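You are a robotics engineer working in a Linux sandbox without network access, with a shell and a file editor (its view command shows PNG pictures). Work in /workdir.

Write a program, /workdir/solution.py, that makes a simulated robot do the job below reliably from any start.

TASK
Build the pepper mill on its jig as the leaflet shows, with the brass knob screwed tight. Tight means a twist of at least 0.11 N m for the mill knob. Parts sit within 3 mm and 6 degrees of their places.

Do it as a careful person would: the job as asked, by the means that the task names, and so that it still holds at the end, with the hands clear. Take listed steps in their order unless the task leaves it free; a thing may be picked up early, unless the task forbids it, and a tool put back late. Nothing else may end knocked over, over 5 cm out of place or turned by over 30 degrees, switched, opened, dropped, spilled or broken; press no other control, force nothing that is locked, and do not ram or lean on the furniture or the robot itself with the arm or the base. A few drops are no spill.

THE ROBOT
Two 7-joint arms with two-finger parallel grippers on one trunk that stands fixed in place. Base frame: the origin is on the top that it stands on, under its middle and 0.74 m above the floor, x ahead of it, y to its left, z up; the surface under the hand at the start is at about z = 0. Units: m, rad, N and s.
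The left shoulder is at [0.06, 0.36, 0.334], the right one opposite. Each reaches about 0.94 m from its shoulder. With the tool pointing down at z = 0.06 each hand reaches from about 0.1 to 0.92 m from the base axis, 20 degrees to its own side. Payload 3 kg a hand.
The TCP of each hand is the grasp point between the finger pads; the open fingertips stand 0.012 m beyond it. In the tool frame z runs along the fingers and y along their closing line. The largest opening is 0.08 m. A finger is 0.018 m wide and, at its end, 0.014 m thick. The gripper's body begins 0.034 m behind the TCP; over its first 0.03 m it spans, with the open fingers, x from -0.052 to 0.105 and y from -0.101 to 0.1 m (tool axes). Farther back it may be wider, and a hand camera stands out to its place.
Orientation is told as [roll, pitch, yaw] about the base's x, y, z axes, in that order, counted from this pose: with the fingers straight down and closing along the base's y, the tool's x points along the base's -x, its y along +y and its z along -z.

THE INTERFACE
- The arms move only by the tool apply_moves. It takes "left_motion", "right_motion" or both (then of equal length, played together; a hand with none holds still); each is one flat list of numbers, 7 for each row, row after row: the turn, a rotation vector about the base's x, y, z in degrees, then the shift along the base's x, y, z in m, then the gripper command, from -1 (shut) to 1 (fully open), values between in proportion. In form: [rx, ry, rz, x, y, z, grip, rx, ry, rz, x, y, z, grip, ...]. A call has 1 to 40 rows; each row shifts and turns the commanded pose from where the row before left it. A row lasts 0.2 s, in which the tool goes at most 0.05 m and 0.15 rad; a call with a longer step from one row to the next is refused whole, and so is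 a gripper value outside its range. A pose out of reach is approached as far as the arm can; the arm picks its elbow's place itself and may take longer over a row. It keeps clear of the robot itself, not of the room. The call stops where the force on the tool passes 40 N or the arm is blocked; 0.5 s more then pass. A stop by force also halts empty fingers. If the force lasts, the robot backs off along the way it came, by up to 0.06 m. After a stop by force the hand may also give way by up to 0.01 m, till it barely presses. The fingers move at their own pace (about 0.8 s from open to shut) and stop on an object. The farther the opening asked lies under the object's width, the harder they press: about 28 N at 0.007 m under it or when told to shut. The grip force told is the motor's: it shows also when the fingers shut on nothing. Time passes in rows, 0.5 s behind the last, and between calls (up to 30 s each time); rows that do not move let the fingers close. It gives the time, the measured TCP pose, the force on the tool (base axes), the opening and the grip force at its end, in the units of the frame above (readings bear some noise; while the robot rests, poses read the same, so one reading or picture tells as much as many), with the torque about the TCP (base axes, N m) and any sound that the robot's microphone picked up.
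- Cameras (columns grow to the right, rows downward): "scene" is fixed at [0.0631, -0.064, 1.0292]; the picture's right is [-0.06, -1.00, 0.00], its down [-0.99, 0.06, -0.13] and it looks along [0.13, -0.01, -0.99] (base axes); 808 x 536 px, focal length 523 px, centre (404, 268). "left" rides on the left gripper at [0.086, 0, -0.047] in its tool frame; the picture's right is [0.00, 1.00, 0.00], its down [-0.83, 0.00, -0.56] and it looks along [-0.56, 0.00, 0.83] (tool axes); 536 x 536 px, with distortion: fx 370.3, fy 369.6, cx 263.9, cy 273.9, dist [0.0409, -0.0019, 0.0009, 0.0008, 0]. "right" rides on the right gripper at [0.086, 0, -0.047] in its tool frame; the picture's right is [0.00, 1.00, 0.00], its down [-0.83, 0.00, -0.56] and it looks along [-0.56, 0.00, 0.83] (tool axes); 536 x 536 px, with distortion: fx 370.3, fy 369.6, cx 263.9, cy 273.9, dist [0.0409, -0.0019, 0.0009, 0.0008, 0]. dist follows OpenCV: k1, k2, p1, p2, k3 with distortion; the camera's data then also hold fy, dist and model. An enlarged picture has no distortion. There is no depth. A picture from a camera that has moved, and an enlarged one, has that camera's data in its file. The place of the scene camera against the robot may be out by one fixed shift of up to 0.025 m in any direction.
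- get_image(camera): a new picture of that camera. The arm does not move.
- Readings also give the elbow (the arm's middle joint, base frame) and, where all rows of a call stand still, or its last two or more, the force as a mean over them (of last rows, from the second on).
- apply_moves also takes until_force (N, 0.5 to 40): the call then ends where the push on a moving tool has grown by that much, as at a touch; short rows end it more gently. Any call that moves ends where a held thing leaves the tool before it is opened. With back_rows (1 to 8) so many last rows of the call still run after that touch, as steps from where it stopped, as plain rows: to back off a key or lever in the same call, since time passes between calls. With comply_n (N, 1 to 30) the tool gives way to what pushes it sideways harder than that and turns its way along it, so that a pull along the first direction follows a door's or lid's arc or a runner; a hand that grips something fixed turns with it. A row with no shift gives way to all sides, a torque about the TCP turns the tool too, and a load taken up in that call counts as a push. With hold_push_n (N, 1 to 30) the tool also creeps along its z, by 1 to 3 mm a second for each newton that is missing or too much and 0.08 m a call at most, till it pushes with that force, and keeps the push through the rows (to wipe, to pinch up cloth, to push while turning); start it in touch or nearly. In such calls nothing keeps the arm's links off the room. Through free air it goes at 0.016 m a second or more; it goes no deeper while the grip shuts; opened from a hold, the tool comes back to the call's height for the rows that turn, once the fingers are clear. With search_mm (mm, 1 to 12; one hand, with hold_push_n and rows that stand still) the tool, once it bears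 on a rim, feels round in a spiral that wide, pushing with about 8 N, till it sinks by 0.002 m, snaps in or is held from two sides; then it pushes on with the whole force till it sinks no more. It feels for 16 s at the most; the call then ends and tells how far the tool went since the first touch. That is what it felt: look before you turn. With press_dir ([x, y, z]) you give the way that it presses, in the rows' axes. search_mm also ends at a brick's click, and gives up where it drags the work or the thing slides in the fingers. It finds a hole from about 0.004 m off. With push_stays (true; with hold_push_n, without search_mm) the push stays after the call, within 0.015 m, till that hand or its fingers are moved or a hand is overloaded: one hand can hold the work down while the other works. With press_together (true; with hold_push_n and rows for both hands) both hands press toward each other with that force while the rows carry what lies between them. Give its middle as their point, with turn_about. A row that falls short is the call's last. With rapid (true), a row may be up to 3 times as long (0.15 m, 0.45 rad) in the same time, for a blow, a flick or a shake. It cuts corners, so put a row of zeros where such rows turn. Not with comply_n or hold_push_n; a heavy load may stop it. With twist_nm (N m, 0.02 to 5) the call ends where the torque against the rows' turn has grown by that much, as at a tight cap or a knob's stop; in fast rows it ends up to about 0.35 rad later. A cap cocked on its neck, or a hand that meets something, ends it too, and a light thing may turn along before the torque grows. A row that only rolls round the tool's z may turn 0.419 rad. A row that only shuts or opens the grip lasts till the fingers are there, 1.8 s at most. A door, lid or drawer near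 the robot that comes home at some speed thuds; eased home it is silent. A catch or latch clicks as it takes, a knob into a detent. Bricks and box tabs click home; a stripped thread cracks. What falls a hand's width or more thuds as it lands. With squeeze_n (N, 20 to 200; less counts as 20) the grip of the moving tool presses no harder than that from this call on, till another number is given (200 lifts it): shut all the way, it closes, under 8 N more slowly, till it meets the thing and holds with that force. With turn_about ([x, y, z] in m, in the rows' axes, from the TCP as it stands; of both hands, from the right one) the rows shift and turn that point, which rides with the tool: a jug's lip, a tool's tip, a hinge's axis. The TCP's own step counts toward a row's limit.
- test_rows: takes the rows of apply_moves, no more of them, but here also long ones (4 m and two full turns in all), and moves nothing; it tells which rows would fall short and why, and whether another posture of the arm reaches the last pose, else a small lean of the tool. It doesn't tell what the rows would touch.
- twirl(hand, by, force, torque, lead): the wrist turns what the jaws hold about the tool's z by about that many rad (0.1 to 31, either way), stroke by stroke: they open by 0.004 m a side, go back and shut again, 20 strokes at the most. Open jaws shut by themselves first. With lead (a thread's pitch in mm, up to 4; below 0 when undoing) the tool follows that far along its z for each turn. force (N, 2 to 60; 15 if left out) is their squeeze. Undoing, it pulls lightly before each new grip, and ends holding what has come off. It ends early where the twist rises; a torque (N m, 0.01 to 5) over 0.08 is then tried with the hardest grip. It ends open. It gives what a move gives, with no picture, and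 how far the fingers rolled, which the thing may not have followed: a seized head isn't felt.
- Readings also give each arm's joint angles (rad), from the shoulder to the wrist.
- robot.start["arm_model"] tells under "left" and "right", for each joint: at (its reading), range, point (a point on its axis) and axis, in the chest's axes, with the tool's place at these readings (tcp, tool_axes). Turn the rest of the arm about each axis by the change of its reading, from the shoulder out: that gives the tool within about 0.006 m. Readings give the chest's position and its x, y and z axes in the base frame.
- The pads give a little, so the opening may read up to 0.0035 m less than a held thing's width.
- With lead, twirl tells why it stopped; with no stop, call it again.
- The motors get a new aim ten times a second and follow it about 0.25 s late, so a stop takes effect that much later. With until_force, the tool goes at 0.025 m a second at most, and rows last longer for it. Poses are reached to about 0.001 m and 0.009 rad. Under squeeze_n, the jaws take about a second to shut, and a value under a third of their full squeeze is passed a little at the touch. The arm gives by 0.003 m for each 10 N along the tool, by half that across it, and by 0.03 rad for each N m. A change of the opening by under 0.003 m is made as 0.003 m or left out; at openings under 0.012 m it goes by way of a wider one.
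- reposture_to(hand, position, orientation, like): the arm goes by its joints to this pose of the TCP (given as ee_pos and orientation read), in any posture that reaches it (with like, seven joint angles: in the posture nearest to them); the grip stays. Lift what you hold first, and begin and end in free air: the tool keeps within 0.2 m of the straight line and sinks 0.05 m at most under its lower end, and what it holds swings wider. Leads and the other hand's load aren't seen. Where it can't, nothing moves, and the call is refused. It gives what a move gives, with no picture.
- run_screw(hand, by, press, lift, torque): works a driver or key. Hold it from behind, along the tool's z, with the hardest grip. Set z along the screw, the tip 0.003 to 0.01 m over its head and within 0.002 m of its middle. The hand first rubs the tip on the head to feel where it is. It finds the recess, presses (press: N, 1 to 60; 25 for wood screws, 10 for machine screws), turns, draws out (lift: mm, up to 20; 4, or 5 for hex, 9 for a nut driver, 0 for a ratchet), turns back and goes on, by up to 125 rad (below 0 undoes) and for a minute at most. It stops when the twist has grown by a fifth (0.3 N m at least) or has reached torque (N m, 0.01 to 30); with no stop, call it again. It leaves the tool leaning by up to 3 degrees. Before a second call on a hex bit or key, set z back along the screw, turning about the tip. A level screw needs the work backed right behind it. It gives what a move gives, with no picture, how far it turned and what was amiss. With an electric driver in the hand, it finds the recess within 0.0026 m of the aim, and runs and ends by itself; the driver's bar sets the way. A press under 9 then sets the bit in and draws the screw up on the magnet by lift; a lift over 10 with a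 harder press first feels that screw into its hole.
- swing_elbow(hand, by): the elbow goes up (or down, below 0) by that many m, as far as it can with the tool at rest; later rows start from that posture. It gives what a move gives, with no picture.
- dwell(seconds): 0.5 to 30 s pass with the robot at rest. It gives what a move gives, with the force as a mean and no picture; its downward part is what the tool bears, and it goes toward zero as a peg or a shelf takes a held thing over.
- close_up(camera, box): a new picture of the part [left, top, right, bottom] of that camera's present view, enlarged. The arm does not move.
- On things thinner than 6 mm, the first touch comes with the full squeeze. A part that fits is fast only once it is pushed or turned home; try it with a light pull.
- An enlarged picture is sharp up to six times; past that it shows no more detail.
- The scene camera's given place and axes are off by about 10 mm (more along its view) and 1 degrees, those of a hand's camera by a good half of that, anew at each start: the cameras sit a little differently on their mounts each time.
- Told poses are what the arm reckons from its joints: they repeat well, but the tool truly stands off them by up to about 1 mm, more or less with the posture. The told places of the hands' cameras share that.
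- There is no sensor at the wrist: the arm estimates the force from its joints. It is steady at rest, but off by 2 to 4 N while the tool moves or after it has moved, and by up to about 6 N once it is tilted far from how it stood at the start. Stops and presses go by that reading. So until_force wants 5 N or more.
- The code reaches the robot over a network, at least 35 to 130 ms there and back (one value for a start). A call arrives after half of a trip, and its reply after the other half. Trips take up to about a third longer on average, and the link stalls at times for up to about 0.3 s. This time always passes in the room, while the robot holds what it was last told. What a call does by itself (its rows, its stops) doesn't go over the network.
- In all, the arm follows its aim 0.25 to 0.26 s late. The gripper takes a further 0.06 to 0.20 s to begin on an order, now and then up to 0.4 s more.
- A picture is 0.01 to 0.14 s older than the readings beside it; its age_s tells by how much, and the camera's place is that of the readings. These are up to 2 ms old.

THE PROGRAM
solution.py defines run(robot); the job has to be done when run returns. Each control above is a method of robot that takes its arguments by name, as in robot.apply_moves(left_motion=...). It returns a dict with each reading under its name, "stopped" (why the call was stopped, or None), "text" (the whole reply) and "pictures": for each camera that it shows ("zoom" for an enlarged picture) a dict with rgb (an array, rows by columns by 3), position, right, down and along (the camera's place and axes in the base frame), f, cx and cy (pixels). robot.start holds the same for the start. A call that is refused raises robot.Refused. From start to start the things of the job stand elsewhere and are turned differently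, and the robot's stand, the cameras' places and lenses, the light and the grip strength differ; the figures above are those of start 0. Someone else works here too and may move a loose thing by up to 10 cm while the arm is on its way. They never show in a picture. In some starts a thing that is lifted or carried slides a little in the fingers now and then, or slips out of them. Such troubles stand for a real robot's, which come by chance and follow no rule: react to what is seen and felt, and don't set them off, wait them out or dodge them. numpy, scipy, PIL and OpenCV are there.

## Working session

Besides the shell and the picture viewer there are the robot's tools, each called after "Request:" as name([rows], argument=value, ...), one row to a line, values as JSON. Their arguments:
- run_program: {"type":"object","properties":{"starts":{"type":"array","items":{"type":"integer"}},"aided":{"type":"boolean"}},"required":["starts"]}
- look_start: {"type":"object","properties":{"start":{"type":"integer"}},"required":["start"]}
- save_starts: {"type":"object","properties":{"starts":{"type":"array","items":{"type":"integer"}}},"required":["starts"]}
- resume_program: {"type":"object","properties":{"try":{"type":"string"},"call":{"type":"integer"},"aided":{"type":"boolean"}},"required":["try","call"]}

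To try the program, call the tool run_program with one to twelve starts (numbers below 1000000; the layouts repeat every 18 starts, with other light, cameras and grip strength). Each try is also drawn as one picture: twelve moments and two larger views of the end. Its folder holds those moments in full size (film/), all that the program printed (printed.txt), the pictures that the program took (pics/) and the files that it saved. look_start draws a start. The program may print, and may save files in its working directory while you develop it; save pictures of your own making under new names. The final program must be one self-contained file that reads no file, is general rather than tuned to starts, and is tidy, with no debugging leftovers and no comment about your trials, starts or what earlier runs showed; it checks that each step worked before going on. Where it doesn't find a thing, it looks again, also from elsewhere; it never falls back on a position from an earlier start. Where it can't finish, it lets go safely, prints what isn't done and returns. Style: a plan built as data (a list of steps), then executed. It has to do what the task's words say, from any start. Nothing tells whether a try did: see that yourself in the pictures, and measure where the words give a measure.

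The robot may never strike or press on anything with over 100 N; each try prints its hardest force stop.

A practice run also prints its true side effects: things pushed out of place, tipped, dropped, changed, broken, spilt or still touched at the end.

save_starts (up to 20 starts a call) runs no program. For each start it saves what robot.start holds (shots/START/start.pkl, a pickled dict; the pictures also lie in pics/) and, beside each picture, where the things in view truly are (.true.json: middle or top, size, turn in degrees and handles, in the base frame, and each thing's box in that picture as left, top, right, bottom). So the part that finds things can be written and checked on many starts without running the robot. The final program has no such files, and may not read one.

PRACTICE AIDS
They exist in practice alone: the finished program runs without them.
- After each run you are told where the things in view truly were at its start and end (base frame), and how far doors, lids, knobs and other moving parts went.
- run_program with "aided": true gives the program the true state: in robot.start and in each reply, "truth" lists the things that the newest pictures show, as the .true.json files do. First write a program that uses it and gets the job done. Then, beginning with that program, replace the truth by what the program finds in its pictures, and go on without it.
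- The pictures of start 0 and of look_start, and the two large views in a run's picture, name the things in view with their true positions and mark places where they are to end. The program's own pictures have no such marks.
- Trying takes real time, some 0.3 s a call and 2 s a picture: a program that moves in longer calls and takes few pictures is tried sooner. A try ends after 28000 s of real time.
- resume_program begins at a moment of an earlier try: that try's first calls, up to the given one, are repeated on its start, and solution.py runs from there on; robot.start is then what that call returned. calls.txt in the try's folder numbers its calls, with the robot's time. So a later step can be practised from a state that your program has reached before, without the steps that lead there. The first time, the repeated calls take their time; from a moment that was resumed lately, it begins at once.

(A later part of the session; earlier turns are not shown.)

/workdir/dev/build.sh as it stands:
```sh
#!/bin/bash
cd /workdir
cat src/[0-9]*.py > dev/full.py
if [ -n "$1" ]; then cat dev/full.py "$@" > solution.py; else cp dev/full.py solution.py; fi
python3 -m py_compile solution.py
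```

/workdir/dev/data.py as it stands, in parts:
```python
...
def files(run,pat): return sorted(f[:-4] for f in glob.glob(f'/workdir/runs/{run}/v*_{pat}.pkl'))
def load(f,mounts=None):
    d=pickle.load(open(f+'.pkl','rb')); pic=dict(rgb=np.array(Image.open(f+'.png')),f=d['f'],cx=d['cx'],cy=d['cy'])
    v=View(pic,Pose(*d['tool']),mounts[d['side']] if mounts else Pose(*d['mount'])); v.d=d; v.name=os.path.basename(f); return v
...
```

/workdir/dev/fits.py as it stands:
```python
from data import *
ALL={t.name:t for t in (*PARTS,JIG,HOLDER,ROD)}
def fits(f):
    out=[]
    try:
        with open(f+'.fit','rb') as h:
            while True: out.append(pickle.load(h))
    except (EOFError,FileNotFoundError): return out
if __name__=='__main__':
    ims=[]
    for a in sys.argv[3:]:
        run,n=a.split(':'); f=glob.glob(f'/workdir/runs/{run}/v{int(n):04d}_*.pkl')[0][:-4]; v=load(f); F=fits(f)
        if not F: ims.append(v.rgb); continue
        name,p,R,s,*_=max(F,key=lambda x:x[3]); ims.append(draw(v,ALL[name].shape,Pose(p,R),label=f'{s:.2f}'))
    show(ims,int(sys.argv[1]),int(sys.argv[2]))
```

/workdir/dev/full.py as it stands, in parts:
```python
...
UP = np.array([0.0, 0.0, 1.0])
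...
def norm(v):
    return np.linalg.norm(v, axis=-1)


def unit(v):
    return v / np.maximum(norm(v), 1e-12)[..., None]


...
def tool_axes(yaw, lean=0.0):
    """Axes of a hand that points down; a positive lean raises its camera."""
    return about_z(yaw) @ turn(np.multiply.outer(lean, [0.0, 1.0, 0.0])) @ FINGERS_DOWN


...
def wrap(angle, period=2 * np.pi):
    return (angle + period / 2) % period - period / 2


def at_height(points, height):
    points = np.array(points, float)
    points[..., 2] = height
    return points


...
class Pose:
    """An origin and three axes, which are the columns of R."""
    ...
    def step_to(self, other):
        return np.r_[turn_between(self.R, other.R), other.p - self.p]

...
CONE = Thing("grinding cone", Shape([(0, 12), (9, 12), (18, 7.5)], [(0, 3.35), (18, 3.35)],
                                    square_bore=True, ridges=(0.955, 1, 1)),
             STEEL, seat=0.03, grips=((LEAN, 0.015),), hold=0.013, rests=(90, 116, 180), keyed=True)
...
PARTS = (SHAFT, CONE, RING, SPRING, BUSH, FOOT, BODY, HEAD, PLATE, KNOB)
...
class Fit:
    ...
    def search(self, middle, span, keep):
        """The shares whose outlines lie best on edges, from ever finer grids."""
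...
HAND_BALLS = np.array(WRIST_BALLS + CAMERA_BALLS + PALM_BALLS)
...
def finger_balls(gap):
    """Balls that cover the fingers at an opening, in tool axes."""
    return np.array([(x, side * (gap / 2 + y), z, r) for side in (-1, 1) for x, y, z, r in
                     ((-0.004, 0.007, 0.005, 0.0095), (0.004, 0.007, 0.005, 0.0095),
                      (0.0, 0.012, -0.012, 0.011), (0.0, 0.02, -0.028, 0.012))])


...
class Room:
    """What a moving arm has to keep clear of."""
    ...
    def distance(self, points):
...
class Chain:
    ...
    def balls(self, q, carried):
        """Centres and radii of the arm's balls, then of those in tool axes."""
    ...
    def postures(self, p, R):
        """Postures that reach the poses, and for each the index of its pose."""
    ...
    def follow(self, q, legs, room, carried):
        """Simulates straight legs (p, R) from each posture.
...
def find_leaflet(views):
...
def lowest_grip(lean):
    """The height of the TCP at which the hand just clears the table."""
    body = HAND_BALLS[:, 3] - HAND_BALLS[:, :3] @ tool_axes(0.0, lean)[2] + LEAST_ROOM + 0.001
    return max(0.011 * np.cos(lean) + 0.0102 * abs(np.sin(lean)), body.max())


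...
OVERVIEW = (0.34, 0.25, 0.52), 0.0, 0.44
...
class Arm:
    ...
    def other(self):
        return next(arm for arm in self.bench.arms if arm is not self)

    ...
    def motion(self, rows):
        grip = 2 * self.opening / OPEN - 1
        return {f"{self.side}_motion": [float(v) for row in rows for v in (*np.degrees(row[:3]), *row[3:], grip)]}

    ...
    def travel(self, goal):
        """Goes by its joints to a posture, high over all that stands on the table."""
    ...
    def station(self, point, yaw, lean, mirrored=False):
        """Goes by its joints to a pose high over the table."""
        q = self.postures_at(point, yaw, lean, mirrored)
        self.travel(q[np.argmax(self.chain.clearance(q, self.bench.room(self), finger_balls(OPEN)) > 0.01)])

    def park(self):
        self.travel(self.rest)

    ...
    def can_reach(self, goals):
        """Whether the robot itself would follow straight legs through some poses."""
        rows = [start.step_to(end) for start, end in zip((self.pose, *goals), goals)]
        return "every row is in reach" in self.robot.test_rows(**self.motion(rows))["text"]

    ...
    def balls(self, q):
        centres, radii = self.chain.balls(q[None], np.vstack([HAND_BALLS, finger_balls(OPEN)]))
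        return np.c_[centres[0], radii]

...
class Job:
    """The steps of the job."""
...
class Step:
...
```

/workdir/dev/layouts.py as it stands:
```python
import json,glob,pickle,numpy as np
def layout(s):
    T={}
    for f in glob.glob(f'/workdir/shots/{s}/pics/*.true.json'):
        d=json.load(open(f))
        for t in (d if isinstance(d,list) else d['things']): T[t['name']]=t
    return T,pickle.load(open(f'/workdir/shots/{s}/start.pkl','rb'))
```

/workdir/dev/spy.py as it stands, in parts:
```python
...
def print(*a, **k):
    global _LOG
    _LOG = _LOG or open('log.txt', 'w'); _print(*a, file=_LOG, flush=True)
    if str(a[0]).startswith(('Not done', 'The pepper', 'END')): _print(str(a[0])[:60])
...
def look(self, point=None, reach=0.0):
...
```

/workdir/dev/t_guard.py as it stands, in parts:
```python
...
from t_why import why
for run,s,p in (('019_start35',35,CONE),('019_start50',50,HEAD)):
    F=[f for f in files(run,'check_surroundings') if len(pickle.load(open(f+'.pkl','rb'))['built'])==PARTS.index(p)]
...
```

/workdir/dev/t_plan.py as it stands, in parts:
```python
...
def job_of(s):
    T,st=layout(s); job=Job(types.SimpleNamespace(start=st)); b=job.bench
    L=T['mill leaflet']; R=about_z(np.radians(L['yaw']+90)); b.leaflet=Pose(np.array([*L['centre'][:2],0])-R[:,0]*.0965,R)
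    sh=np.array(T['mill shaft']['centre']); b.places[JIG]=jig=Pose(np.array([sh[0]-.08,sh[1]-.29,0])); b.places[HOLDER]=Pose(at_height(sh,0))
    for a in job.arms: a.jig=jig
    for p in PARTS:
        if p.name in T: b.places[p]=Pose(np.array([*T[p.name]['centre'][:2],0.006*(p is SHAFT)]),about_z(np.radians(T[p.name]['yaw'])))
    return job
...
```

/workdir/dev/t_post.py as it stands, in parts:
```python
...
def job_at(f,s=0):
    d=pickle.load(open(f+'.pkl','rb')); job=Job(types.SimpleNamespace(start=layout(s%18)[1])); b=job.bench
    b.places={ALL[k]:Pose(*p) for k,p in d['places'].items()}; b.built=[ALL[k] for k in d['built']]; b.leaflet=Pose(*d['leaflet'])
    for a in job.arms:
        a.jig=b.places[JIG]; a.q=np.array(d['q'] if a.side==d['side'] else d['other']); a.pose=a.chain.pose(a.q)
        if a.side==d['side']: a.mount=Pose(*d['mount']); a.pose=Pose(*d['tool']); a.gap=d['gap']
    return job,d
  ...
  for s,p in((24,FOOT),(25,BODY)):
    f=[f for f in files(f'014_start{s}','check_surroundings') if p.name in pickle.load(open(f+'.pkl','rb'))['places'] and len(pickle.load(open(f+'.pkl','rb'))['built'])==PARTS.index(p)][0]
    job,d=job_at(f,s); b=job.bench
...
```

```bash
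cd /workdir/dev; export OMP_NUM_THREADS=1; cat > t_guard2.py <<'E'
from t_post import *
run,s,p='019_start35',35,CONE
F=[f for f in files(run,'check_surroundings') if len(pickle.load(open(f+'.pkl','rb'))['built'])==PARTS.index(p)]
job,d=job_at(F[0],s); b=job.bench; P=b.places[p].p
print({k.name:v.p[:2].round(3).tolist() for k,v in b.places.items()})
for a in job.arms:
  room=b.room(a,p); print(a.side,a.chain.low,a.chain.high)
  for lean in np.radians([-45,-35,-27,-20,-10,0,20,33,45,54,63]):
    yaws=np.arange(24)*np.pi/12; z=max(.013,lowest_grip(lean))
    q,idx=a.chain.postures(np.tile(at_height(P,z),(24,1)),tool_axes(yaws,lean+0*yaws))
    c,r=a.chain.balls(q,np.vstack([HAND_BALLS,finger_balls(.038)]))
    own=(norm(c[:,14:,None]-c[:,None,:7])-r[14:,None]-r[:7]).reshape(len(q),-1)
    oth=(norm(c[:,7:,None]-room.other_arm[:,:3])-r[7:,None]-room.other_arm[:,3]).reshape(len(q),-1)
    rm=room.distance(c[:,7:])-r[7:]
    m=np.minimum(np.minimum(own.min(1),oth.min(1))-.03,rm.min(1)); o=np.argsort(-m)[:2]
    print(f' lean {np.degrees(lean):.0f} z {z:.3f}',*[f'| yaw {np.degrees(wrap(yaws[idx[i]])):.0f} own {own[i].min():.3f} ({own[i].argmin()//7+14},{own[i].argmin()%7}) oth {oth[i].min():.3f} ({oth[i].argmin()//len(room.other_arm)+7},{oth[i].argmin()%len(room.other_arm)}) room {rm[i].min():.3f} ({rm[i].argmin()+7})' for i in o])
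E
python3 t_guard2.py
```

```text
{'jig': [0.29, -0.03], "shaft's holder": [0.37, 0.258], 'mill body': [0.381, 0.127], 'mill head': [0.152, -0.105], 'drive plate': [0.299, 0.117], 'guide bush': [0.429, -0.017], 'grinding cone': [0.101, 0.246], 'spring': [0.13, 0.147], 'mill foot': [0.274, -0.189], 'grinding ring': [0.265, -0.404], 'mill knob': [0.271, -0.293]}
left [-2.852 -1.718 -2.852  0.115 -2.852 -0.566 -3.638] [2.852 1.718 2.852 3.027 2.852 3.114 2.067]
 lean -45 z 0.047 | yaw 120 own 0.025 (66,0) oth 0.305 (19,4) room 0.003 (26) | yaw 120 own 0.025 (66,0) oth 0.305 (19,4) room 0.003 (26)
 lean -35 z 0.027 | yaw 75 own 0.008 (48,1) oth 0.307 (19,4) room -0.000 (71) | yaw 105 own -0.044 (15,5) oth 0.308 (19,4) room -0.008 (26)
 lean -27 z 0.014 | yaw -180 own -0.033 (36,0) oth 0.407 (9,9) room -0.011 (49) | yaw 30 own -0.049 (48,0) oth 0.272 (10,9) room -0.019 (60)
 lean -20 z 0.014 | yaw 150 own 0.002 (15,5) oth 0.311 (9,9) room 0.013 (37) | yaw 75 own -0.003 (48,1) oth 0.262 (11,9) room -0.006 (15)
 lean -10 z 0.013 | yaw 105 own -0.001 (64,0) oth 0.272 (11,9) room 0.006 (70) | yaw 105 own -0.001 (64,0) oth 0.273 (11,9) room 0.006 (70)
 lean 0 z 0.013 | yaw 150 own -0.009 (29,0) oth 0.372 (9,9) room -0.003 (37) | yaw 135 own -0.012 (62,0) oth 0.372 (9,9) room 0.000 (62)
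 lean 20 z 0.014 | yaw -30 own -0.011 (26,0) oth 0.302 (16,4) room 0.013 (60) | yaw -30 own -0.011 (26,0) oth 0.301 (16,4) room 0.013 (60)
 lean 33 z 0.015 | yaw -30 own 0.005 (26,0) oth 0.281 (11,9) room 0.016 (71) | yaw -30 own 0.005 (26,0) oth 0.281 (11,9) room 0.016 (71)
 lean 45 z 0.015 | yaw -30 own 0.021 (26,0) oth 0.305 (15,4) room 0.016 (71) | yaw -30 own 0.021 (26,0) oth 0.254 (11,9) room -0.000 (11)
 lean 54 z 0.016 | yaw -75 own 0.033 (26,0) oth 0.278 (19,4) room 0.005 (67) | yaw -75 own 0.033 (26,0) oth 0.278 (19,4) room 0.005 (67)
 lean 63 z 0.027 | yaw -75 own 0.031 (67,0) oth 0.272 (19,4) room 0.005 (65) | yaw -75 own 0.031 (67,0) oth 0.272 (19,4) room 0.005 (65)
right [-2.852 -1.718 -2.852  0.115 -2.852 -0.566 -3.638] [2.852 1.718 2.852 3.027 2.852 3.114 2.067]
 lean -45 z 0.047 | yaw 120 own 0.289 (17,4) oth 0.025 (66,0) room 0.003 (26) | yaw 90 own 0.266 (19,4) oth 0.020 (70,0) room -0.001 (13)
 lean -35 z 0.027 | yaw 120 own 0.301 (14,6) oth 0.030 (66,0) room 0.003 (26) | yaw 120 own 0.230 (14,6) oth 0.030 (66,0) room 0.003 (26)
 lean -27 z 0.014 | yaw 105 own 0.333 (17,4) oth 0.020 (64,0) room -0.005 (26) | yaw 105 own 0.278 (14,6) oth 0.020 (64,0) room -0.005 (26)
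 lean -20 z 0.014 | yaw 105 own 0.280 (14,6) oth 0.011 (64,0) room 0.006 (70) | yaw 105 own 0.228 (14,6) oth 0.011 (64,0) room 0.006 (70)
 lean -10 z 0.013 | yaw 105 own 0.238 (14,6) oth -0.001 (64,0) room 0.006 (70) | yaw 105 own 0.352 (14,6) oth -0.001 (64,0) room 0.006 (70)
 lean 0 z 0.013 | yaw 75 own 0.294 (14,6) oth -0.029 (19,4) room -0.006 (70) | yaw 75 own 0.257 (14,6) oth -0.029 (19,4) room -0.006 (70)
 lean 20 z 0.014 | yaw -30 own 0.307 (14,6) oth -0.011 (26,0) room 0.013 (60) | yaw -30 own 0.327 (14,6) oth -0.011 (26,0) room 0.010 (11)
 lean 33 z 0.015 | yaw -30 own 0.295 (14,6) oth 0.005 (26,0) room 0.016 (71) | yaw -105 own 0.322 (19,4) oth 0.003 (26,0) room -0.006 (67)
 lean 45 z 0.015 | yaw -30 own 0.286 (14,6) oth 0.021 (26,0) room 0.016 (71) | yaw -45 own 0.288 (14,6) oth 0.018 (26,0) room 0.018 (67)
 lean 54 z 0.016 | yaw -60 own 0.329 (19,6) oth 0.033 (71,0) room 0.008 (63) | yaw -45 own 0.344 (14,6) oth 0.027 (71,0) room 0.018 (67)
 lean 63 z 0.027 | yaw -75 own 0.275 (19,0) oth 0.031 (67,0) room 0.005 (65) | yaw -60 own 0.313 (19,0) oth 0.029 (71,0) room 0.006 (63)
```

```bash
cd /workdir/dev; python3 - <<'E'
from t_plan import *
for s in range(18):
    T,st=layout(s); o=[]
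    for p in PARTS:
        if p.name in T:
            c=np.array(T[p.name]['centre']); d=min(norm(c[:2]-[.06,y]) for y in(.36,-.36)); e=norm(c[:2])
            if d<.17 or e<.16: o.append(f'{p.name} {c[:2].round(3)} base {d:.3f} pole {e:.3f}')
    print(s,o)
E
```

```text
0 ['mill head [ 0.181 -0.268] base 0.152 pole 0.323']
1 ['grinding cone [0.174 0.243] base 0.163 pole 0.299']
2 []
3 ['mill head [ 0.13  -0.038] base 0.330 pole 0.135']
4 []
5 []
6 []
7 ['guide bush [ 0.126 -0.072] base 0.295 pole 0.145', 'mill head [ 0.196 -0.258] base 0.170 pole 0.324']
8 []
9 []
10 ['mill knob [ 0.155 -0.465] base 0.142 pole 0.490']
11 []
12 ['grinding ring [0.137 0.076] base 0.294 pole 0.157']
13 ['guide bush [ 0.13  -0.213] base 0.163 pole 0.250']
14 ['mill head [ 0.183 -0.328] base 0.127 pole 0.376']
15 []
16 []
17 ['grinding cone [0.101 0.247] base 0.120 pole 0.267']
```

```bash
cd /workdir; cat > dev/x_guard.py <<'E'


import re
def probe(self):
    out=[]
    for base_side in (0,):
      base=at_height(self.arms[base_side].chain.shoulder,0)
      for arm in self.arms:
        arm.other.park(); out_dir=unit(np.array([.041,-.113,0]))
        for a0 in (-1.22,-.4):
          d=np.array([np.cos(a0),np.sin(a0),0])
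          for lean in np.radians([-35,-27,-20,0,33,42,50,54]):
            for dy in (-.8,-.4,0,.4,.8):
                yaw=a0+dy+(np.pi if lean<0 else 0); z=max(.013,lowest_grip(lean)); axes=tool_axes(yaw,lean)
                far,near=Pose(base+.27*d+z*UP,axes),Pose(base+.06*d+z*UP,axes)
                q,_=arm.chain.postures(np.array([base+.16*d+z*UP]),axes[None])
                if not len(q): continue
                top=Pose(at_height(far.p,.42),axes)
                room=Room([(2,2,.01,.01)],[],Pose(np.array([2.,0,0])),3,arm.other.balls(arm.other.rest))
                q,l,s=arm.chain.follow(q,[(P.p[None].repeat(len(q),0),P.R[None].repeat(len(q),0)) for P in (far,top)],room,finger_balls(.04))
                if (l>-.5).sum()==0: continue
                q=q[np.argmin(s-5*np.minimum(l,.03)+9*(l<-.5))]
                try:
                    if not arm.can_reach([top,far]) or dy==-.8: arm.travel(q)
                except (Trouble,self.robot.Refused) as e: print('skip',e); continue
                arm.opening=.04
                rows=[a.step_to(b) for a,b in zip((arm.pose,top,far),(top,far,near))]
                t=self.robot.test_rows(**arm.motion(rows))['text']
                out.append(dict(side=arm.side,q=arm.q,other=arm.other.q,poses=[(P.p,P.R) for P in (top,far,near)],text=t,a0=a0,lean=lean,dy=dy))
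        pickle.dump(out,open('guard.pk','wb'))
def wide(self):
    self.bench.leaflet=find_leaflet([ (a.station(*OVERVIEW,mirrored=True),a.look())[1] for a in self.arms])[0]
Job.probe,Job.wide=probe,wide
PLAN=[PLAN[0],Step('leaflet','wide'),Step('probe','probe',(),1)]
E
dev/build.sh dev/spy.py dev/x_guard.py
```

```text
(no output)
```

Request:
run_program(starts=[35], aided=true)

```text
start 35: the program ran to its end; ended at 143 s after 321 calls; force stops 0; side effects: none; picture: runs/020_start35/film.png
truly, at the start (base frame, m): mill shaft middle [0.37, 0.26, 0.086], turned -90.0 degrees; grinding cone middle [0.101, 0.247, 0.009], turned 59.0 degrees; grinding ring middle [0.265, -0.404, 0.009], turned -52.0 degrees; guide bush middle [0.43, -0.015, 0.005], turned 51.0 degrees; mill foot middle [0.273, -0.19, 0.03], turned -95.0 degrees; mill body middle [0.382, 0.129, 0.03], turned -67.0 degrees; mill head middle [0.154, -0.103, 0.019], turned 94.0 degrees; drive plate middle [0.299, 0.119, 0.004], turned -47.0 degrees; mill knob middle [0.27, -0.293, 0.01], turned 25.0 degrees; mill leaflet middle [0.579, -0.03, 0.133], turned -90.0 degrees
truly, at the end (base frame, m): mill shaft middle [0.37, 0.26, 0.086], turned -90.0 degrees; grinding cone middle [0.101, 0.247, 0.009], turned 59.0 degrees; grinding ring middle [0.265, -0.404, 0.009], turned -52.0 degrees; spring middle [0.13, 0.148, 0.007], turned 103.0 degrees; guide bush middle [0.43, -0.015, 0.005], turned 51.0 degrees; mill foot middle [0.273, -0.19, 0.03], turned -95.0 degrees; mill body middle [0.382, 0.129, 0.03], turned -67.0 degrees; mill head middle [0.154, -0.103, 0.019], turned 94.0 degrees; drive plate middle [0.299, 0.119, 0.004], turned -47.0 degrees; mill knob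 middle [0.27, -0.293, 0.01], turned 25.0 degrees
The pepper mill is built, and its knob is tight.
END t=141 calls 321
```

```bash
cd /workdir/dev; export OMP_NUM_THREADS=1; cat > t_guard3.py <<'E'
from t_plan import *
import re
job=job_of(17); G=pickle.load(open('/workdir/runs/020_start35/guard.pk','rb'))
A={a.side:a for a in job.arms}; last=None
for g in G:
    a=A[g['side']]; m=re.search(r'\(row (\d): (.*?); short by ([\d.]+) m and ([\d.]+) rad',g['text'])
    key=(g['side'],g['a0'],round(np.degrees(g['lean'])))
    if key!=last: print(); print(key,end=' '); last=key
    if not m: print('free',end=' | '); continue
    if m[1]!='3' or 'body' not in m[2] and 'other' not in m[2]: print('-',end=' | '); continue
    top,far,near=[Pose(*p) for p in g['poses']]; stop=Pose(near.p+unit(far.p-near.p)*float(m[3]),near.R)
    room=Room([(2,2,.01,.01)],[],Pose(np.array([2.,0,0])),3,a.other.balls(g['other']))
    q,_,_=a.chain.follow(g['q'][None],[(P.p[None],P.R[None]) for P in(top,far,stop)],room,finger_balls(.04))
    c,r=a.chain.balls(q,np.vstack([HAND_BALLS,finger_balls(.04)])); c=c[0]
    B=np.c_[c[:7],r[:7]] if a.side=='left' else room.other_arm
    D=norm(c[14:,None]-B[:,:3])-r[14:,None]-B[:,3]; i,j=np.unravel_index(D.argmin(),D.shape)
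    print(f'{np.degrees(g["dy"]):.0f}: r {.06+float(m[3]):.3f} d {D.min()*1000:.0f} ({i+14},{j})',end=' | ')
print(); print({re.search(r'\(row \d: (.*?);',g['text'])[1] for g in G if '(row' in g['text']})
E
python3 t_guard3.py
```

```text
('left', -1.22, -35) - | - | 23: r 0.127 d -42 (15,4) | 46: r 0.143 d -41 (15,4) | 
('left', -1.22, -27) - | - | - | - | 
('left', -1.22, -20) - | - | - | 
('left', -1.22, 33) 46: r 0.145 d 28 (61,0) | 
('left', -1.22, 42) -23: r 0.144 d 33 (26,0) | 0: r 0.143 d 30 (26,0) | 23: r 0.145 d 34 (26,0) | 46: r 0.137 d 29 (61,0) | 
('left', -1.22, 50) -23: r 0.131 d 33 (15,4) | 0: r 0.128 d 32 (26,0) | 23: r 0.132 d 36 (26,0) | 46: r 0.132 d 30 (71,0) | 
('left', -1.22, 54) -23: r 0.124 d 30 (67,0) | 0: r 0.122 d 34 (26,0) | 23: r 0.124 d 31 (71,0) | 46: r 0.132 d 30 (71,0) | 
('left', -0.4, -35) - | - | - | 23: r 0.126 d -43 (15,5) | 46: r 0.140 d -45 (15,5) | 
('left', -0.4, -27) -46: r 0.164 d -42 (15,5) | -23: r 0.170 d -29 (15,5) | - | - | - | 
('left', -0.4, -20) -23: r 0.182 d -37 (15,5) | - | - | 
('left', -0.4, 33) -46: r 0.144 d -41 (15,5) | -23: r 0.157 d -16 (15,5) | 0: r 0.157 d -4 (15,5) | 23: r 0.176 d 21 (15,5) | 46: r 0.145 d -37 (15,5) | 
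('left', -0.4, 42) -46: r 0.136 d -17 (15,5) | -23: r 0.149 d 10 (15,5) | 0: r 0.141 d 14 (15,5) | 23: r 0.144 d 23 (15,5) | 46: r 0.137 d 19 (15,5) | 
('left', -0.4, 50) -46: r 0.133 d 31 (67,0) | -23: r 0.131 d 35 (26,0) | 0: r 0.128 d 32 (26,0) | 23: r 0.131 d 35 (26,0) | 46: r 0.130 d 29 (71,0) | 
('left', -0.4, 54) -46: r 0.132 d 30 (67,0) | -23: r 0.124 d 31 (67,0) | 0: r 0.122 d 34 (26,0) | 23: r 0.124 d 31 (71,0) | 46: r 0.128 d 26 (71,0) | 
('right', -1.22, -35) -23: r 0.134 d 37 (70,0) | 0: r 0.122 d 5 (16,4) | 23: r 0.127 d 3 (16,4) | 46: r 0.143 d 8 (16,4) | 
('right', -1.22, -27) -23: r 0.133 d 29 (64,0) | 0: r 0.130 d -27 (16,4) | 23: r 0.134 d 21 (16,4) | 46: r 0.145 d 23 (36,0) | 
('right', -1.22, -20) -23: r 0.141 d 29 (64,0) | 0: r 0.137 d 28 (64,0) | 23: r 0.141 d 29 (62,0) | 46: r 0.152 d 23 (36,0) | 
('right', -1.22, 0) -23: r 0.204 d 20 (26,0) | 0: r 0.214 d 17 (26,0) | 23: r 0.204 d 20 (26,0) | 46: r 0.172 d 10 (19,4) | 
('right', -1.22, 33) 0: r 0.158 d 26 (26,0) | 23: r 0.158 d 30 (26,0) | 46: r 0.145 d 10 (16,4) | 
('right', -1.22, 42) 0: r 0.144 d 31 (26,0) | 23: r 0.145 d 23 (16,4) | 46: r 0.137 d 13 (16,4) | 
('right', -1.22, 50) 0: r 0.130 d 34 (26,0) | 23: r 0.132 d 36 (26,0) | 46: r 0.135 d 33 (71,0) | 
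('right', -1.22, 54) 0: r 0.122 d 34 (26,0) | 23: r 0.126 d 32 (71,0) | 46: r 0.134 d 32 (71,0) | 
('right', -0.4, -35) -46: r 0.143 d 10 (16,4) | -23: r 0.127 d 5 (16,4) | 0: r 0.122 d 6 (16,4) | 23: r 0.126 d 9 (16,4) | 
('right', -0.4, -27) -46: r 0.147 d 25 (48,0) | -23: r 0.135 d 8 (16,4) | 0: r 0.131 d 1 (16,4) | 23: r 0.135 d -1 (16,4) | 46: r 0.141 d -6 (16,4) | 
('right', -0.4, -20) -46: r 0.153 d 24 (48,0) | -23: r 0.141 d 16 (16,4) | 0: r 0.139 d 3 (16,4) | 23: r 0.141 d -5 (16,4) | 46: r 0.151 d -8 (16,4) | 
('right', -0.4, 0) -46: r 0.181 d 28 (19,4) | -23: r 0.203 d -15 (15,4) | 0: r 0.214 d -11 (15,4) | 23: r 0.204 d -11 (15,4) | 46: r 0.166 d -23 (16,3) | 
('right', -0.4, 33) -46: r 0.144 d -28 (15,4) | -23: r 0.168 d -1 (15,4) | 0: r 0.161 d -3 (15,4) | 23: r 0.164 d -6 (15,4) | 
('right', -0.4, 42) -46: r 0.143 d 3 (15,4) | -23: r 0.144 d 13 (15,4) | 0: r 0.143 d 14 (15,4) | 23: r 0.144 d 10 (14,4) | 
('right', -0.4, 50) -46: r 0.133 d 31 (67,0) | -23: r 0.131 d 35 (26,0) | 0: r 0.128 d 32 (26,0) | 23: r 0.131 d 28 (14,4) | 
('right', -0.4, 54) -46: r 0.132 d 30 (67,0) | -23: r 0.124 d 31 (67,0) | 0: r 0.122 d 34 (26,0) | 23: r 0.124 d 31 (71,0) | 
{'the arm would meet the other arm', "the arm would meet the robot's body", 'joint 4, 7 at its end (1 is at the shoulder)', 'joint 4 at its end (1 is at the shoulder)'}
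```

```bash
cd /workdir; for s in 40 43; do echo "--- $s"; grep -nE "^==|RESULT|route|TRUTH|STOP|HEARD|Trying|While|TOPPLE" runs/018_start$s/log.txt | tail -n +7 | cut -c1-165 | grep -A14 -E "topple (mill shaft|spring)"; done
```

```text
--- 40
56:== topple spring t=155 call 107
57:  route True right cost 0.13 at [ 0.406 -0.116  0.015] lean 42->42 yaw -75->-45 end [ 0.34  -0.03   0.086]
59:== stand up spring t=204 call 127
91:RESULT spring not seen [0.407, -0.117, 0.007] 0
92:== topple mill knob t=289 call 177
93:  route False right cost 0.81 at [ 0.287 -0.378  0.015] lean 33->33 yaw 15->15 end [ 0.36  -0.38   0.015]
95:== stand up mill knob t=341 call 194
112:  route False right cost 2.64 at [ 0.439 -0.519  0.014] lean -27->54 yaw -164->76 end [ 0.42  -0.46   0.016]
115:   [235] STOP stopped in row 10 (right hand): touch [2.0, -2.3, -2.0] [0.42, -0.4603, 0.0167]
133:RESULT mill knob upright after 1 true tilt 0
134:== topple grinding cone t=451 call 262
135:  route True left cost 0.08 at [0.433 0.352 0.015] lean 42->42 yaw 45->9 end [ 0.34  -0.03   0.086]
137:   [271] STOP stopped in row 18 (left hand): touch [1.4, 1.4, 1.3] [0.4335, 0.3527, 0.0154]
138:== stand up grinding cone t=531 call 281
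154:  route False left cost 8.59 at [0.633 0.315 0.011] lean 0->0 yaw -46->-106 end [0.42  0.44  0.011]
--
220:== topple mill shaft t=843 call 429
221:  route True right cost 0.29 at [0.424 0.261 0.142] lean 0->0 yaw 90->90 end [ 0.34  -0.03   0.152]
225:   [445] HEARD thud
226:== stand up mill shaft t=939 call 448
244:  route False left cost 9.75 at [0.379 0.182 0.015] lean 33->33 yaw 90->60 end [0.3   0.5   0.015]
246:   [486] STOP stopped in row 10 (left hand): touch [1.8, 0.4, 2.0] [0.3002, 0.4993, 0.0156]
264:  route False left cost 0.62 at [0.32  0.535 0.015] lean 45->-45 yaw 60->-120 end [0.3  0.5  0.12]
266:   [528] STOP stopped in row 11 (left hand): touch [2.8, -1.0, 1.0] [0.3003, 0.5006, 0.1202]
308:RESULT mill shaft not seen [0.42, 0.26, 0.086] 0
309:== topple mill foot t=1348 call 593
310:  route True left cost 0.00 at [ 0.179 -0.006  0.051] lean 42->42 yaw 30->30 end [ 0.34  -0.03   0.086]
312:Trying to topple mill foot: no drop.
313:   [609] STOP stopped in row 10 (left hand): touch [2.1, -0.4, 3.0] [0.1812, -0.0072, 0.05]
335:  route True right cost 0.00 at [ 0.18  -0.007  0.051] lean 42->42 yaw 15->15 end [ 0.34  -0.03   0.086]
338:== stand up mill foot t=1520 call 658
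--- 43
210:== topple mill shaft t=813 call 438
211:  route True right cost 0.37 at [0.424 0.21  0.142] lean 0->0 yaw 176->180 end [ 0.34  -0.08   0.152]
215:== stand up mill shaft t=887 call 459
217:   [465] TRUTH mill shaft [0.403, 0.14, 0.005] tilt 92 yaw 177.0
232:  route False right cost 0.27 at [0.365 0.142 0.013] lean -10->80 yaw -3->-3 end [0.2  0.   0.12]
234:   [490] STOP stopped in row 18 (right hand): touch [-0.5, 0.0, -0.2] [0.3637, 0.1439, 0.0138]
235:   [497] STOP stopped in row 10 (right hand): touch [0.3, 2.2, 0.7] [0.2003, 0.0005, 0.123]
237:   [505] TRUTH mill shaft [0.193, 0.0, 0.08] tilt 0 yaw -3.0
287:RESULT mill shaft not seen [0.193, 0.0, 0.08] 0
288:== topple drive plate t=1112 call 567
289:  route True right cost 0.20 at [0.23  0.085 0.011] lean 0->0 yaw -180->-174 end [ 0.34  -0.08   0.166]
296:== stand up drive plate t=1160 call 586
298:   [592] TRUTH drive plate [0.423, 0.135, 0.004] tilt 0 yaw -8.0
324:RESULT drive plate upright after 0 true tilt 0
325:== topple grinding ring t=1169 call 616
```

```bash
cd /workdir; grep -nE "^==|RESULT|route|TRUTH|STOP|HEARD|Trying|While|TOPPLE" runs/018_start42/log.txt | tail -n +7 | cut -c1-165 | grep -v "touch" | awk '/topple (mill shaft|mill foot|grinding cone)/{p=1} /topple (spring|guide|mill body|mill head|drive|mill knob|grinding ring)/{p=0} p' | head -70
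```

```text
174:== topple grinding cone t=714 call 356
175:  route True right cost 0.95 at [ 0.397 -0.04   0.015] lean 42->42 yaw 150->114 end [ 0.29  -0.03   0.086]
177:== stand up grinding cone t=799 call 376
179:   [381] TRUTH grinding cone [0.393, 0.03, 0.011] tilt 117 yaw -104.0
196:  route False right cost 8.24 at [0.393 0.029 0.011] lean 0->0 yaw -26->4 end [ 0.52  -0.5    0.011]
200:   [422] TRUTH grinding cone [0.52, -0.501, 0.011] tilt 117 yaw -73.0
214:  route False right cost 8.01 at [ 0.519 -0.502  0.011] lean 0->0 yaw -84->-84 end [ 0.52  -0.5    0.011]
217:   [445] STOP stopped in row 18 (right hand): the force on the tool passed its limit at 40 N (the readings are from after the stop) [-1.0, -0.2, 1.2] [0.5191, -0
235:  route False right cost 8.01 at [ 0.525 -0.5    0.011] lean 0->0 yaw 96->96 end [ 0.52  -0.5    0.011]
240:   [505] TRUTH grinding cone [0.519, -0.5, 0.012] tilt 90 yaw -84.0
255:  route False right cost 3.17 at [ 0.522 -0.5    0.014] lean -20->54 yaw -174->6 end [ 0.32  -0.5    0.016]
257:  route False right cost 7.17 at [ 0.522 -0.5    0.014] lean -20->54 yaw -174->6 end [ 0.32  -0.5    0.016]
259:  route False right cost 8.01 at [ 0.519 -0.501  0.011] lean 0->0 yaw -84->-84 end [ 0.52  -0.5    0.011]
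263:RESULT grinding cone gave up
296:== topple mill shaft t=1406 call 606
297:  route True right cost 0.31 at [0.371 0.258 0.142] lean 0->0 yaw 180->180 end [ 0.29  -0.03   0.152]
301:   [624] HEARD thud
302:== stand up mill shaft t=1502 call 627
304:   [633] TRUTH mill shaft [0.308, 0.148, 0.005] tilt 92 yaw 2.0
318:  route False right cost 8.51 at [0.308 0.146 0.014] lean 20->20 yaw 2->2 end [ 0.38  -0.26   0.014]
322:   [671] TRUTH mill shaft [0.381, -0.262, 0.005] tilt 92 yaw 1.0
338:  route False right cost 8.47 at [ 0.38  -0.263  0.014] lean 20->20 yaw 1->1 end [ 0.38  -0.26   0.014]
357:  route False right cost 8.46 at [ 0.38  -0.26   0.014] lean 20->20 yaw 1->1 end [ 0.38  -0.5    0.014]
361:   [750] TRUTH mill shaft [0.38, -0.5, 0.005] tilt 92 yaw 0.0
377:  route False right cost 1.50 at [ 0.339 -0.5    0.013] lean -10->80 yaw 0->-90 end [ 0.44 -0.42  0.12]
381:   [794] TRUTH mill shaft [0.44, -0.414, 0.08] tilt 0 yaw 90.0
413:RESULT mill shaft upright after 4 true tilt 0
414:== topple mill foot t=2163 call 837
415:  route True right cost 0.00 at [ 0.309 -0.168  0.051] lean 42->42 yaw 45->45 end [ 0.29  -0.03   0.086]
417:Trying to topple mill foot: no drop.
439:  route True right cost 0.00 at [ 0.309 -0.167  0.051] lean 42->42 yaw -15->-15 end [ 0.29  -0.03   0.086]
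444:Trying to topple mill foot: the right hand met something on its way down.
445:RESULT failed topple mill foot
446:== stand up mill foot t=2345 call 894
448:   [898] TRUTH mill foot [0.285, -0.217, 0.03] tilt 0 yaw 130.0
468:RESULT mill foot upright after 0 true tilt 0
```

```bash
cd /workdir; sed -n 212,219p runs/018_start42/log.txt | cut -c1-230; echo; sed -n 436,450p runs/018_start42/log.txt | cut -c1-170; echo; sed -n 264,290p runs/018_start40/log.txt | cut -c1-130; echo; sed -n 235,262p runs/018_start43/log.txt | cut -c1-130; echo; sed -n 59,75p runs/018_start40/log.txt | cut -c1-130; ls runs/018_start40 | grep -v ^v | head; grep -n "^44[3-6]" runs/018_start42/calls.txt | cut -c1-250
```

```text
  v0435_scan blob [ 0.403 -0.343] 28 -> mill knob 1.49 err [-0.9 -0.4  0.3] tilt 0/0 9s
  v0436_scan blob [ 0.423 -0.448] 16 -> spring 1.41 err [-1.3 -0.9 -0.5] tilt 0/0 1s
  route False right cost 8.01 at [ 0.519 -0.502  0.011] lean 0->0 yaw -84->-84 end [ 0.52  -0.5    0.011]
  v0443_find_below grinding cone sup 0.58 d [0.7 1.  0. ] err [-0.7 -0.2 -0.6] tilt 116/117 dyaw -11
  v0443_find_below grinding cone sup 0.29 d [-5.4  0.9  0. ] err [-6.1  0.7  0.5] tilt 90/117 dyaw -27
   [445] STOP stopped in row 18 (right hand): the force on the tool passed its limit at 40 N (the readings are from after the stop) [-1.0, -0.2, 1.2] [0.5191, -0.501, 0.0124]
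  survey t=1042
  v0462_find_shaft_in_holder shaft's rod sup 0.55 d [-0.1  0.7 -0. ] 

  v0878_scan blob [ 0.493 -0.469] 17 -> mill shaft 0.64 err [-1.1  0.1  0.3] tilt 0/0 dyaw 1 2s
  v0879_scan blob [ 0.599 -0.388] 11 -> None 0s
  v0880_scan blob [ 0.659 -0.427] 10 -> None 0s
  route True right cost 0.00 at [ 0.309 -0.167  0.051] lean 42->42 yaw -15->-15 end [ 0.29  -0.03   0.086]
  v0887_find_below mill foot sup 0.52 d [-0.5 -0.9  0. ] err [-0.6 -0.2  0. ] tilt 0/0
  v0887_find_below mill foot sup 0.17 d [-0.2  0.4  0. ] err [-0.8  0.2  0. ] tilt 180/0
   [889] STOP stopped in row 13 (right hand): touch [0.1, -1.1, 0.8] [0.3084, -0.1691, 0.0749]
   [890] STOP stopped in row 2 (right hand): touch [1.6, -1.0, 0.2] [0.3084, -0.1691, 0.0749]
Trying to topple mill foot: the right hand met something on its way down.
RESULT failed topple mill foot
== stand up mill foot t=2345 call 894
  survey t=2345
   [898] TRUTH mill foot [0.285, -0.217, 0.03] tilt 0 yaw 130.0
  v0900_find_shaft_in_holder shaft's rod sup 0.11 d [-0.7 -5.2 -0.1] 
  v0901_scan blob [0.125 0.148] 82 -> mill body 1.74 err [ 0.6 -0.6  0. ] tilt 0/0 2s

  route False left cost 0.62 at [0.32  0.535 0.015] lean 45->-45 yaw 60->-120 end [0.3  0.5  0.12]
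  v0519_find_below mill shaft sup 0.61 d [-0.5 -1.   0. ] 
   [528] STOP stopped in row 11 (left hand): touch [2.8, -1.0, 1.0] [0.3003, 0.5006, 0.1202]
  survey t=1196
  v0541_find_shaft_in_holder shaft's rod sup 0.08 d [-3.1 -0.3 -0.1] 
  v0542_scan blob [ 0.175 -0.017] 89 -> mill foot 1.54  0s
  v0543_scan blob [0.452 0.151] 76 -> mill body 1.73  0s
  v0544_scan blob [0.267 0.04 ] 47 -> grinding ring 1.74  0s
  v0545_scan blob [0.57  0.401] 33 -> drive plate 1.42  14s
  v0546_scan blob [0.42  0.442] 28 -> grinding cone 1.46  13s
  v0547_scan blob [0.295 0.497] 17 -> spring 0.86  5s
  v0547_scan blob [0.295 0.497] 17 -> spring 0.86  5s
  v0548_scan blob [0.588 0.434] 12 -> None 1s
  v0549_scan blob [0.694 0.346] 10 -> None 1s
  v0550_scan blob [0.449 0.184] 42c -> spring 0.95  7s
  v0551_scan blob [0.425 0.306] 30c -> spring 0.60  8s
  v0552_scan blob [0.724 0.235] 10c -> mill shaft 0.60  4s
  v0553_find_shaft_in_holder shaft's rod sup 0.00 d [0. 0. 0.] 
  v0554_scan blob [ 0.508 -0.315] 61 -> mill head 1.77  0s
  v0555_scan blob [ 0.374 -0.188] 32 -> guide bush 1.62  3s
  v0556_scan blob [ 0.422 -0.465] 29 -> mill knob 1.51  2s
  v0557_scan blob [ 0.651 -0.386] 10 -> None 1s
  v0558_scan blob [ 0.712 -0.426] 10 -> None 1s
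  v0563_find_shaft_in_holder shaft's rod sup 0.10 d [-1.1  3.  -0. ] 
  v0564_scan blob [0.294 0.499] 23 -> mill shaft 0.83  3s
  v0565_scan blob [0.252 0.531] 17 -> mill shaft 0.80  4s
  v0566_scan blob [0.589 0.434] 11 -> None 2s

   [497] STOP stopped in row 10 (right hand): touch [0.3, 2.2, 0.7] [0.2003, 0.0005, 0.123]
  survey t=990
   [505] TRUTH mill shaft [0.193, 0.0, 0.08] tilt 0 yaw -3.0
  v0507_find_shaft_in_holder shaft's rod sup 0.05 d [-1.8 -0.3 -0. ] 
  v0508_scan blob [0.229 0.083] 35 -> drive plate 1.46 err [1.4 0.2 0.3] tilt 0/0 dyaw -0 6s
  v0509_scan blob [ 0.249 -0.066] 35 -> guide bush 1.59 err [ 1.1 -0.2 -0.3] tilt 0/0 4s
  v0510_scan blob [0.336 0.043] 28 -> grinding cone 1.46 err [ 1.7 -0.1  0. ] tilt 0/0 dyaw 1 4s
  v0511_scan blob [ 0.193 -0.002] 26 -> mill shaft 0.82 err [1.6 0.1 0.3] tilt 0/0 dyaw -1 3s
  v0511_scan blob [ 0.193 -0.002] 26 -> mill shaft 0.82 err [1.6 0.1 0.3] tilt 0/0 dyaw -1 4s
  v0512_scan blob [0.213 0.184] 15 -> spring 1.49 err [ 1.2 -0.4 -0.5] tilt 0/0 3s
  v0513_scan blob [ 0.164 -0.089] 20 -> mill shaft 0.73 err [ 1.5 -0.1  0.3] tilt 0/0 dyaw -2 3s
  v0513_scan blob [ 0.164 -0.089] 20 -> mill shaft 0.73 err [ 1.5 -0.1  0.3] tilt 0/0 dyaw -2 3s
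  v0514_scan blob [0.59  0.384] 11 -> None 0s
  v0515_scan blob [0.696 0.296] 10 -> None 0s
  v0516_scan blob [0.343 0.498] 28c -> mill knob 1.59 err [ 1.  -0.1  0.3] tilt 0/0 2s
  v0517_scan blob [ 0.193 -0.141] 25c -> grinding ring 0.47 err [ 3.1 13.7  0. ] tilt 0/0 2s
  v0518_scan blob [0.425 0.254] 30c -> mill shaft 0.31 err [183.4 248.  -75. ] tilt 92/0 dyaw 3 5s
  v0519_scan blob [0.081 0.281] 18c -> mill shaft 0.36 err [-114.9  284.6    0.3] tilt 0/0 dyaw -42 2s
  v0520_scan blob [0.725 0.184] 14c -> mill shaft 0.36 err [547.5 181.4 -65.2] tilt 99/0 dyaw -4 2s
  v0521_find_shaft_in_holder shaft's rod sup 0.00 d [0. 0. 0.] 
  v0522_scan blob [ 0.344 -0.509] 83 -> mill foot 1.52 err [-1.1 -0.4  0. ] tilt 0/0 2s
  v0523_scan blob [ 0.361 -0.264] 64 -> mill body 1.73 err [-0.3  0.4  0. ] tilt 0/0 1s
  v0524_scan blob [ 0.191 -0.258] 62 -> mill head 1.69 err [-1.2  0.1  0.3] tilt 0/0 0s
  v0525_scan blob [ 0.187 -0.157] 42 -> grinding ring 1.83 err [-0.4 -0.3  0. ] tilt 0/0 0s
  v0526_scan blob [0.19  0.004] 19 -> mill shaft 0.71 err [-0.5  0.2  0.3] tilt 0/0 dyaw 1 2s
  v0527_scan blob [0.162 0.083] 20 -> mill shaft 0.59 err [-0.8  0.8  0.3] tilt 0/0 dyaw 2 2s
  v0528_scan blob [ 0.65  -0.437] 10 -> None 0s
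  v0529_scan blob [ 0.71  -0.475] 10 -> None 0s

== stand up spring t=204 call 127
  survey t=204
  v0134_find_shaft_in_holder shaft's rod sup 0.63 d [-2.5  0.1 -0. ] 
  v0135_scan blob [ 0.175 -0.017] 89 -> mill foot 1.53  0s
  v0136_scan blob [0.452 0.15 ] 77 -> mill body 1.73  0s
  v0137_scan blob [0.265 0.04 ] 45 -> grinding ring 1.76  0s
  v0138_scan blob [0.57  0.401] 33 -> drive plate 1.41  4s
  v0139_scan blob [0.434 0.352] 27 -> grinding cone 1.49  2s
  v0140_scan blob [0.589 0.434] 12 -> None 1s
  v0141_scan blob [0.448 0.185] 41c -> spring 0.94  2s
  v0142_scan blob [0.425 0.307] 32c -> spring 0.70  2s
  v0143_scan blob [0.398 0.261] 74c -> spring 0.65  2s
  v0144_scan blob [0.725 0.236] 11c -> None 1s
  v0145_scan blob [ 0.508 -0.316] 60 -> mill head 1.77  0s
  v0146_scan blob [ 0.34 -0.2 ] 32 -> guide bush 1.23  2s
  v0147_scan blob [ 0.287 -0.381] 29 -> mill knob 1.51  0s
  v0148_scan blob [ 0.65  -0.387] 10 -> None 1s
calls.txt
film
film.png
log.txt
pics
printed.txt
solution.py
443:443 1016.5 s close_up
444:444 1018.5 s apply_moves
445:445 1022.7 s apply_moves
446:446 1023.9 s apply_moves
```

```bash
cd /workdir/dev; python3 fits.py 4 400 018_start42:443 018_start42:887 018_start40:547 018_start40:564 018_start43:511 018_start43:513 018_start40:146 018_start43:526; ls ../runs/018_start40/v013[0-3]*png ../runs/018_start43/v050[4-6]*png ../runs/018_start42/v088[0-9]*png
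```

```text
../runs/018_start40/v0132_look_over_table.png
../runs/018_start40/v0133_look_over_table.png
../runs/018_start42/v0880_scan.png
../runs/018_start42/v0887_find_below.png
../runs/018_start43/v0505_look_over_table.png
../runs/018_start43/v0506_look_over_table.png
```

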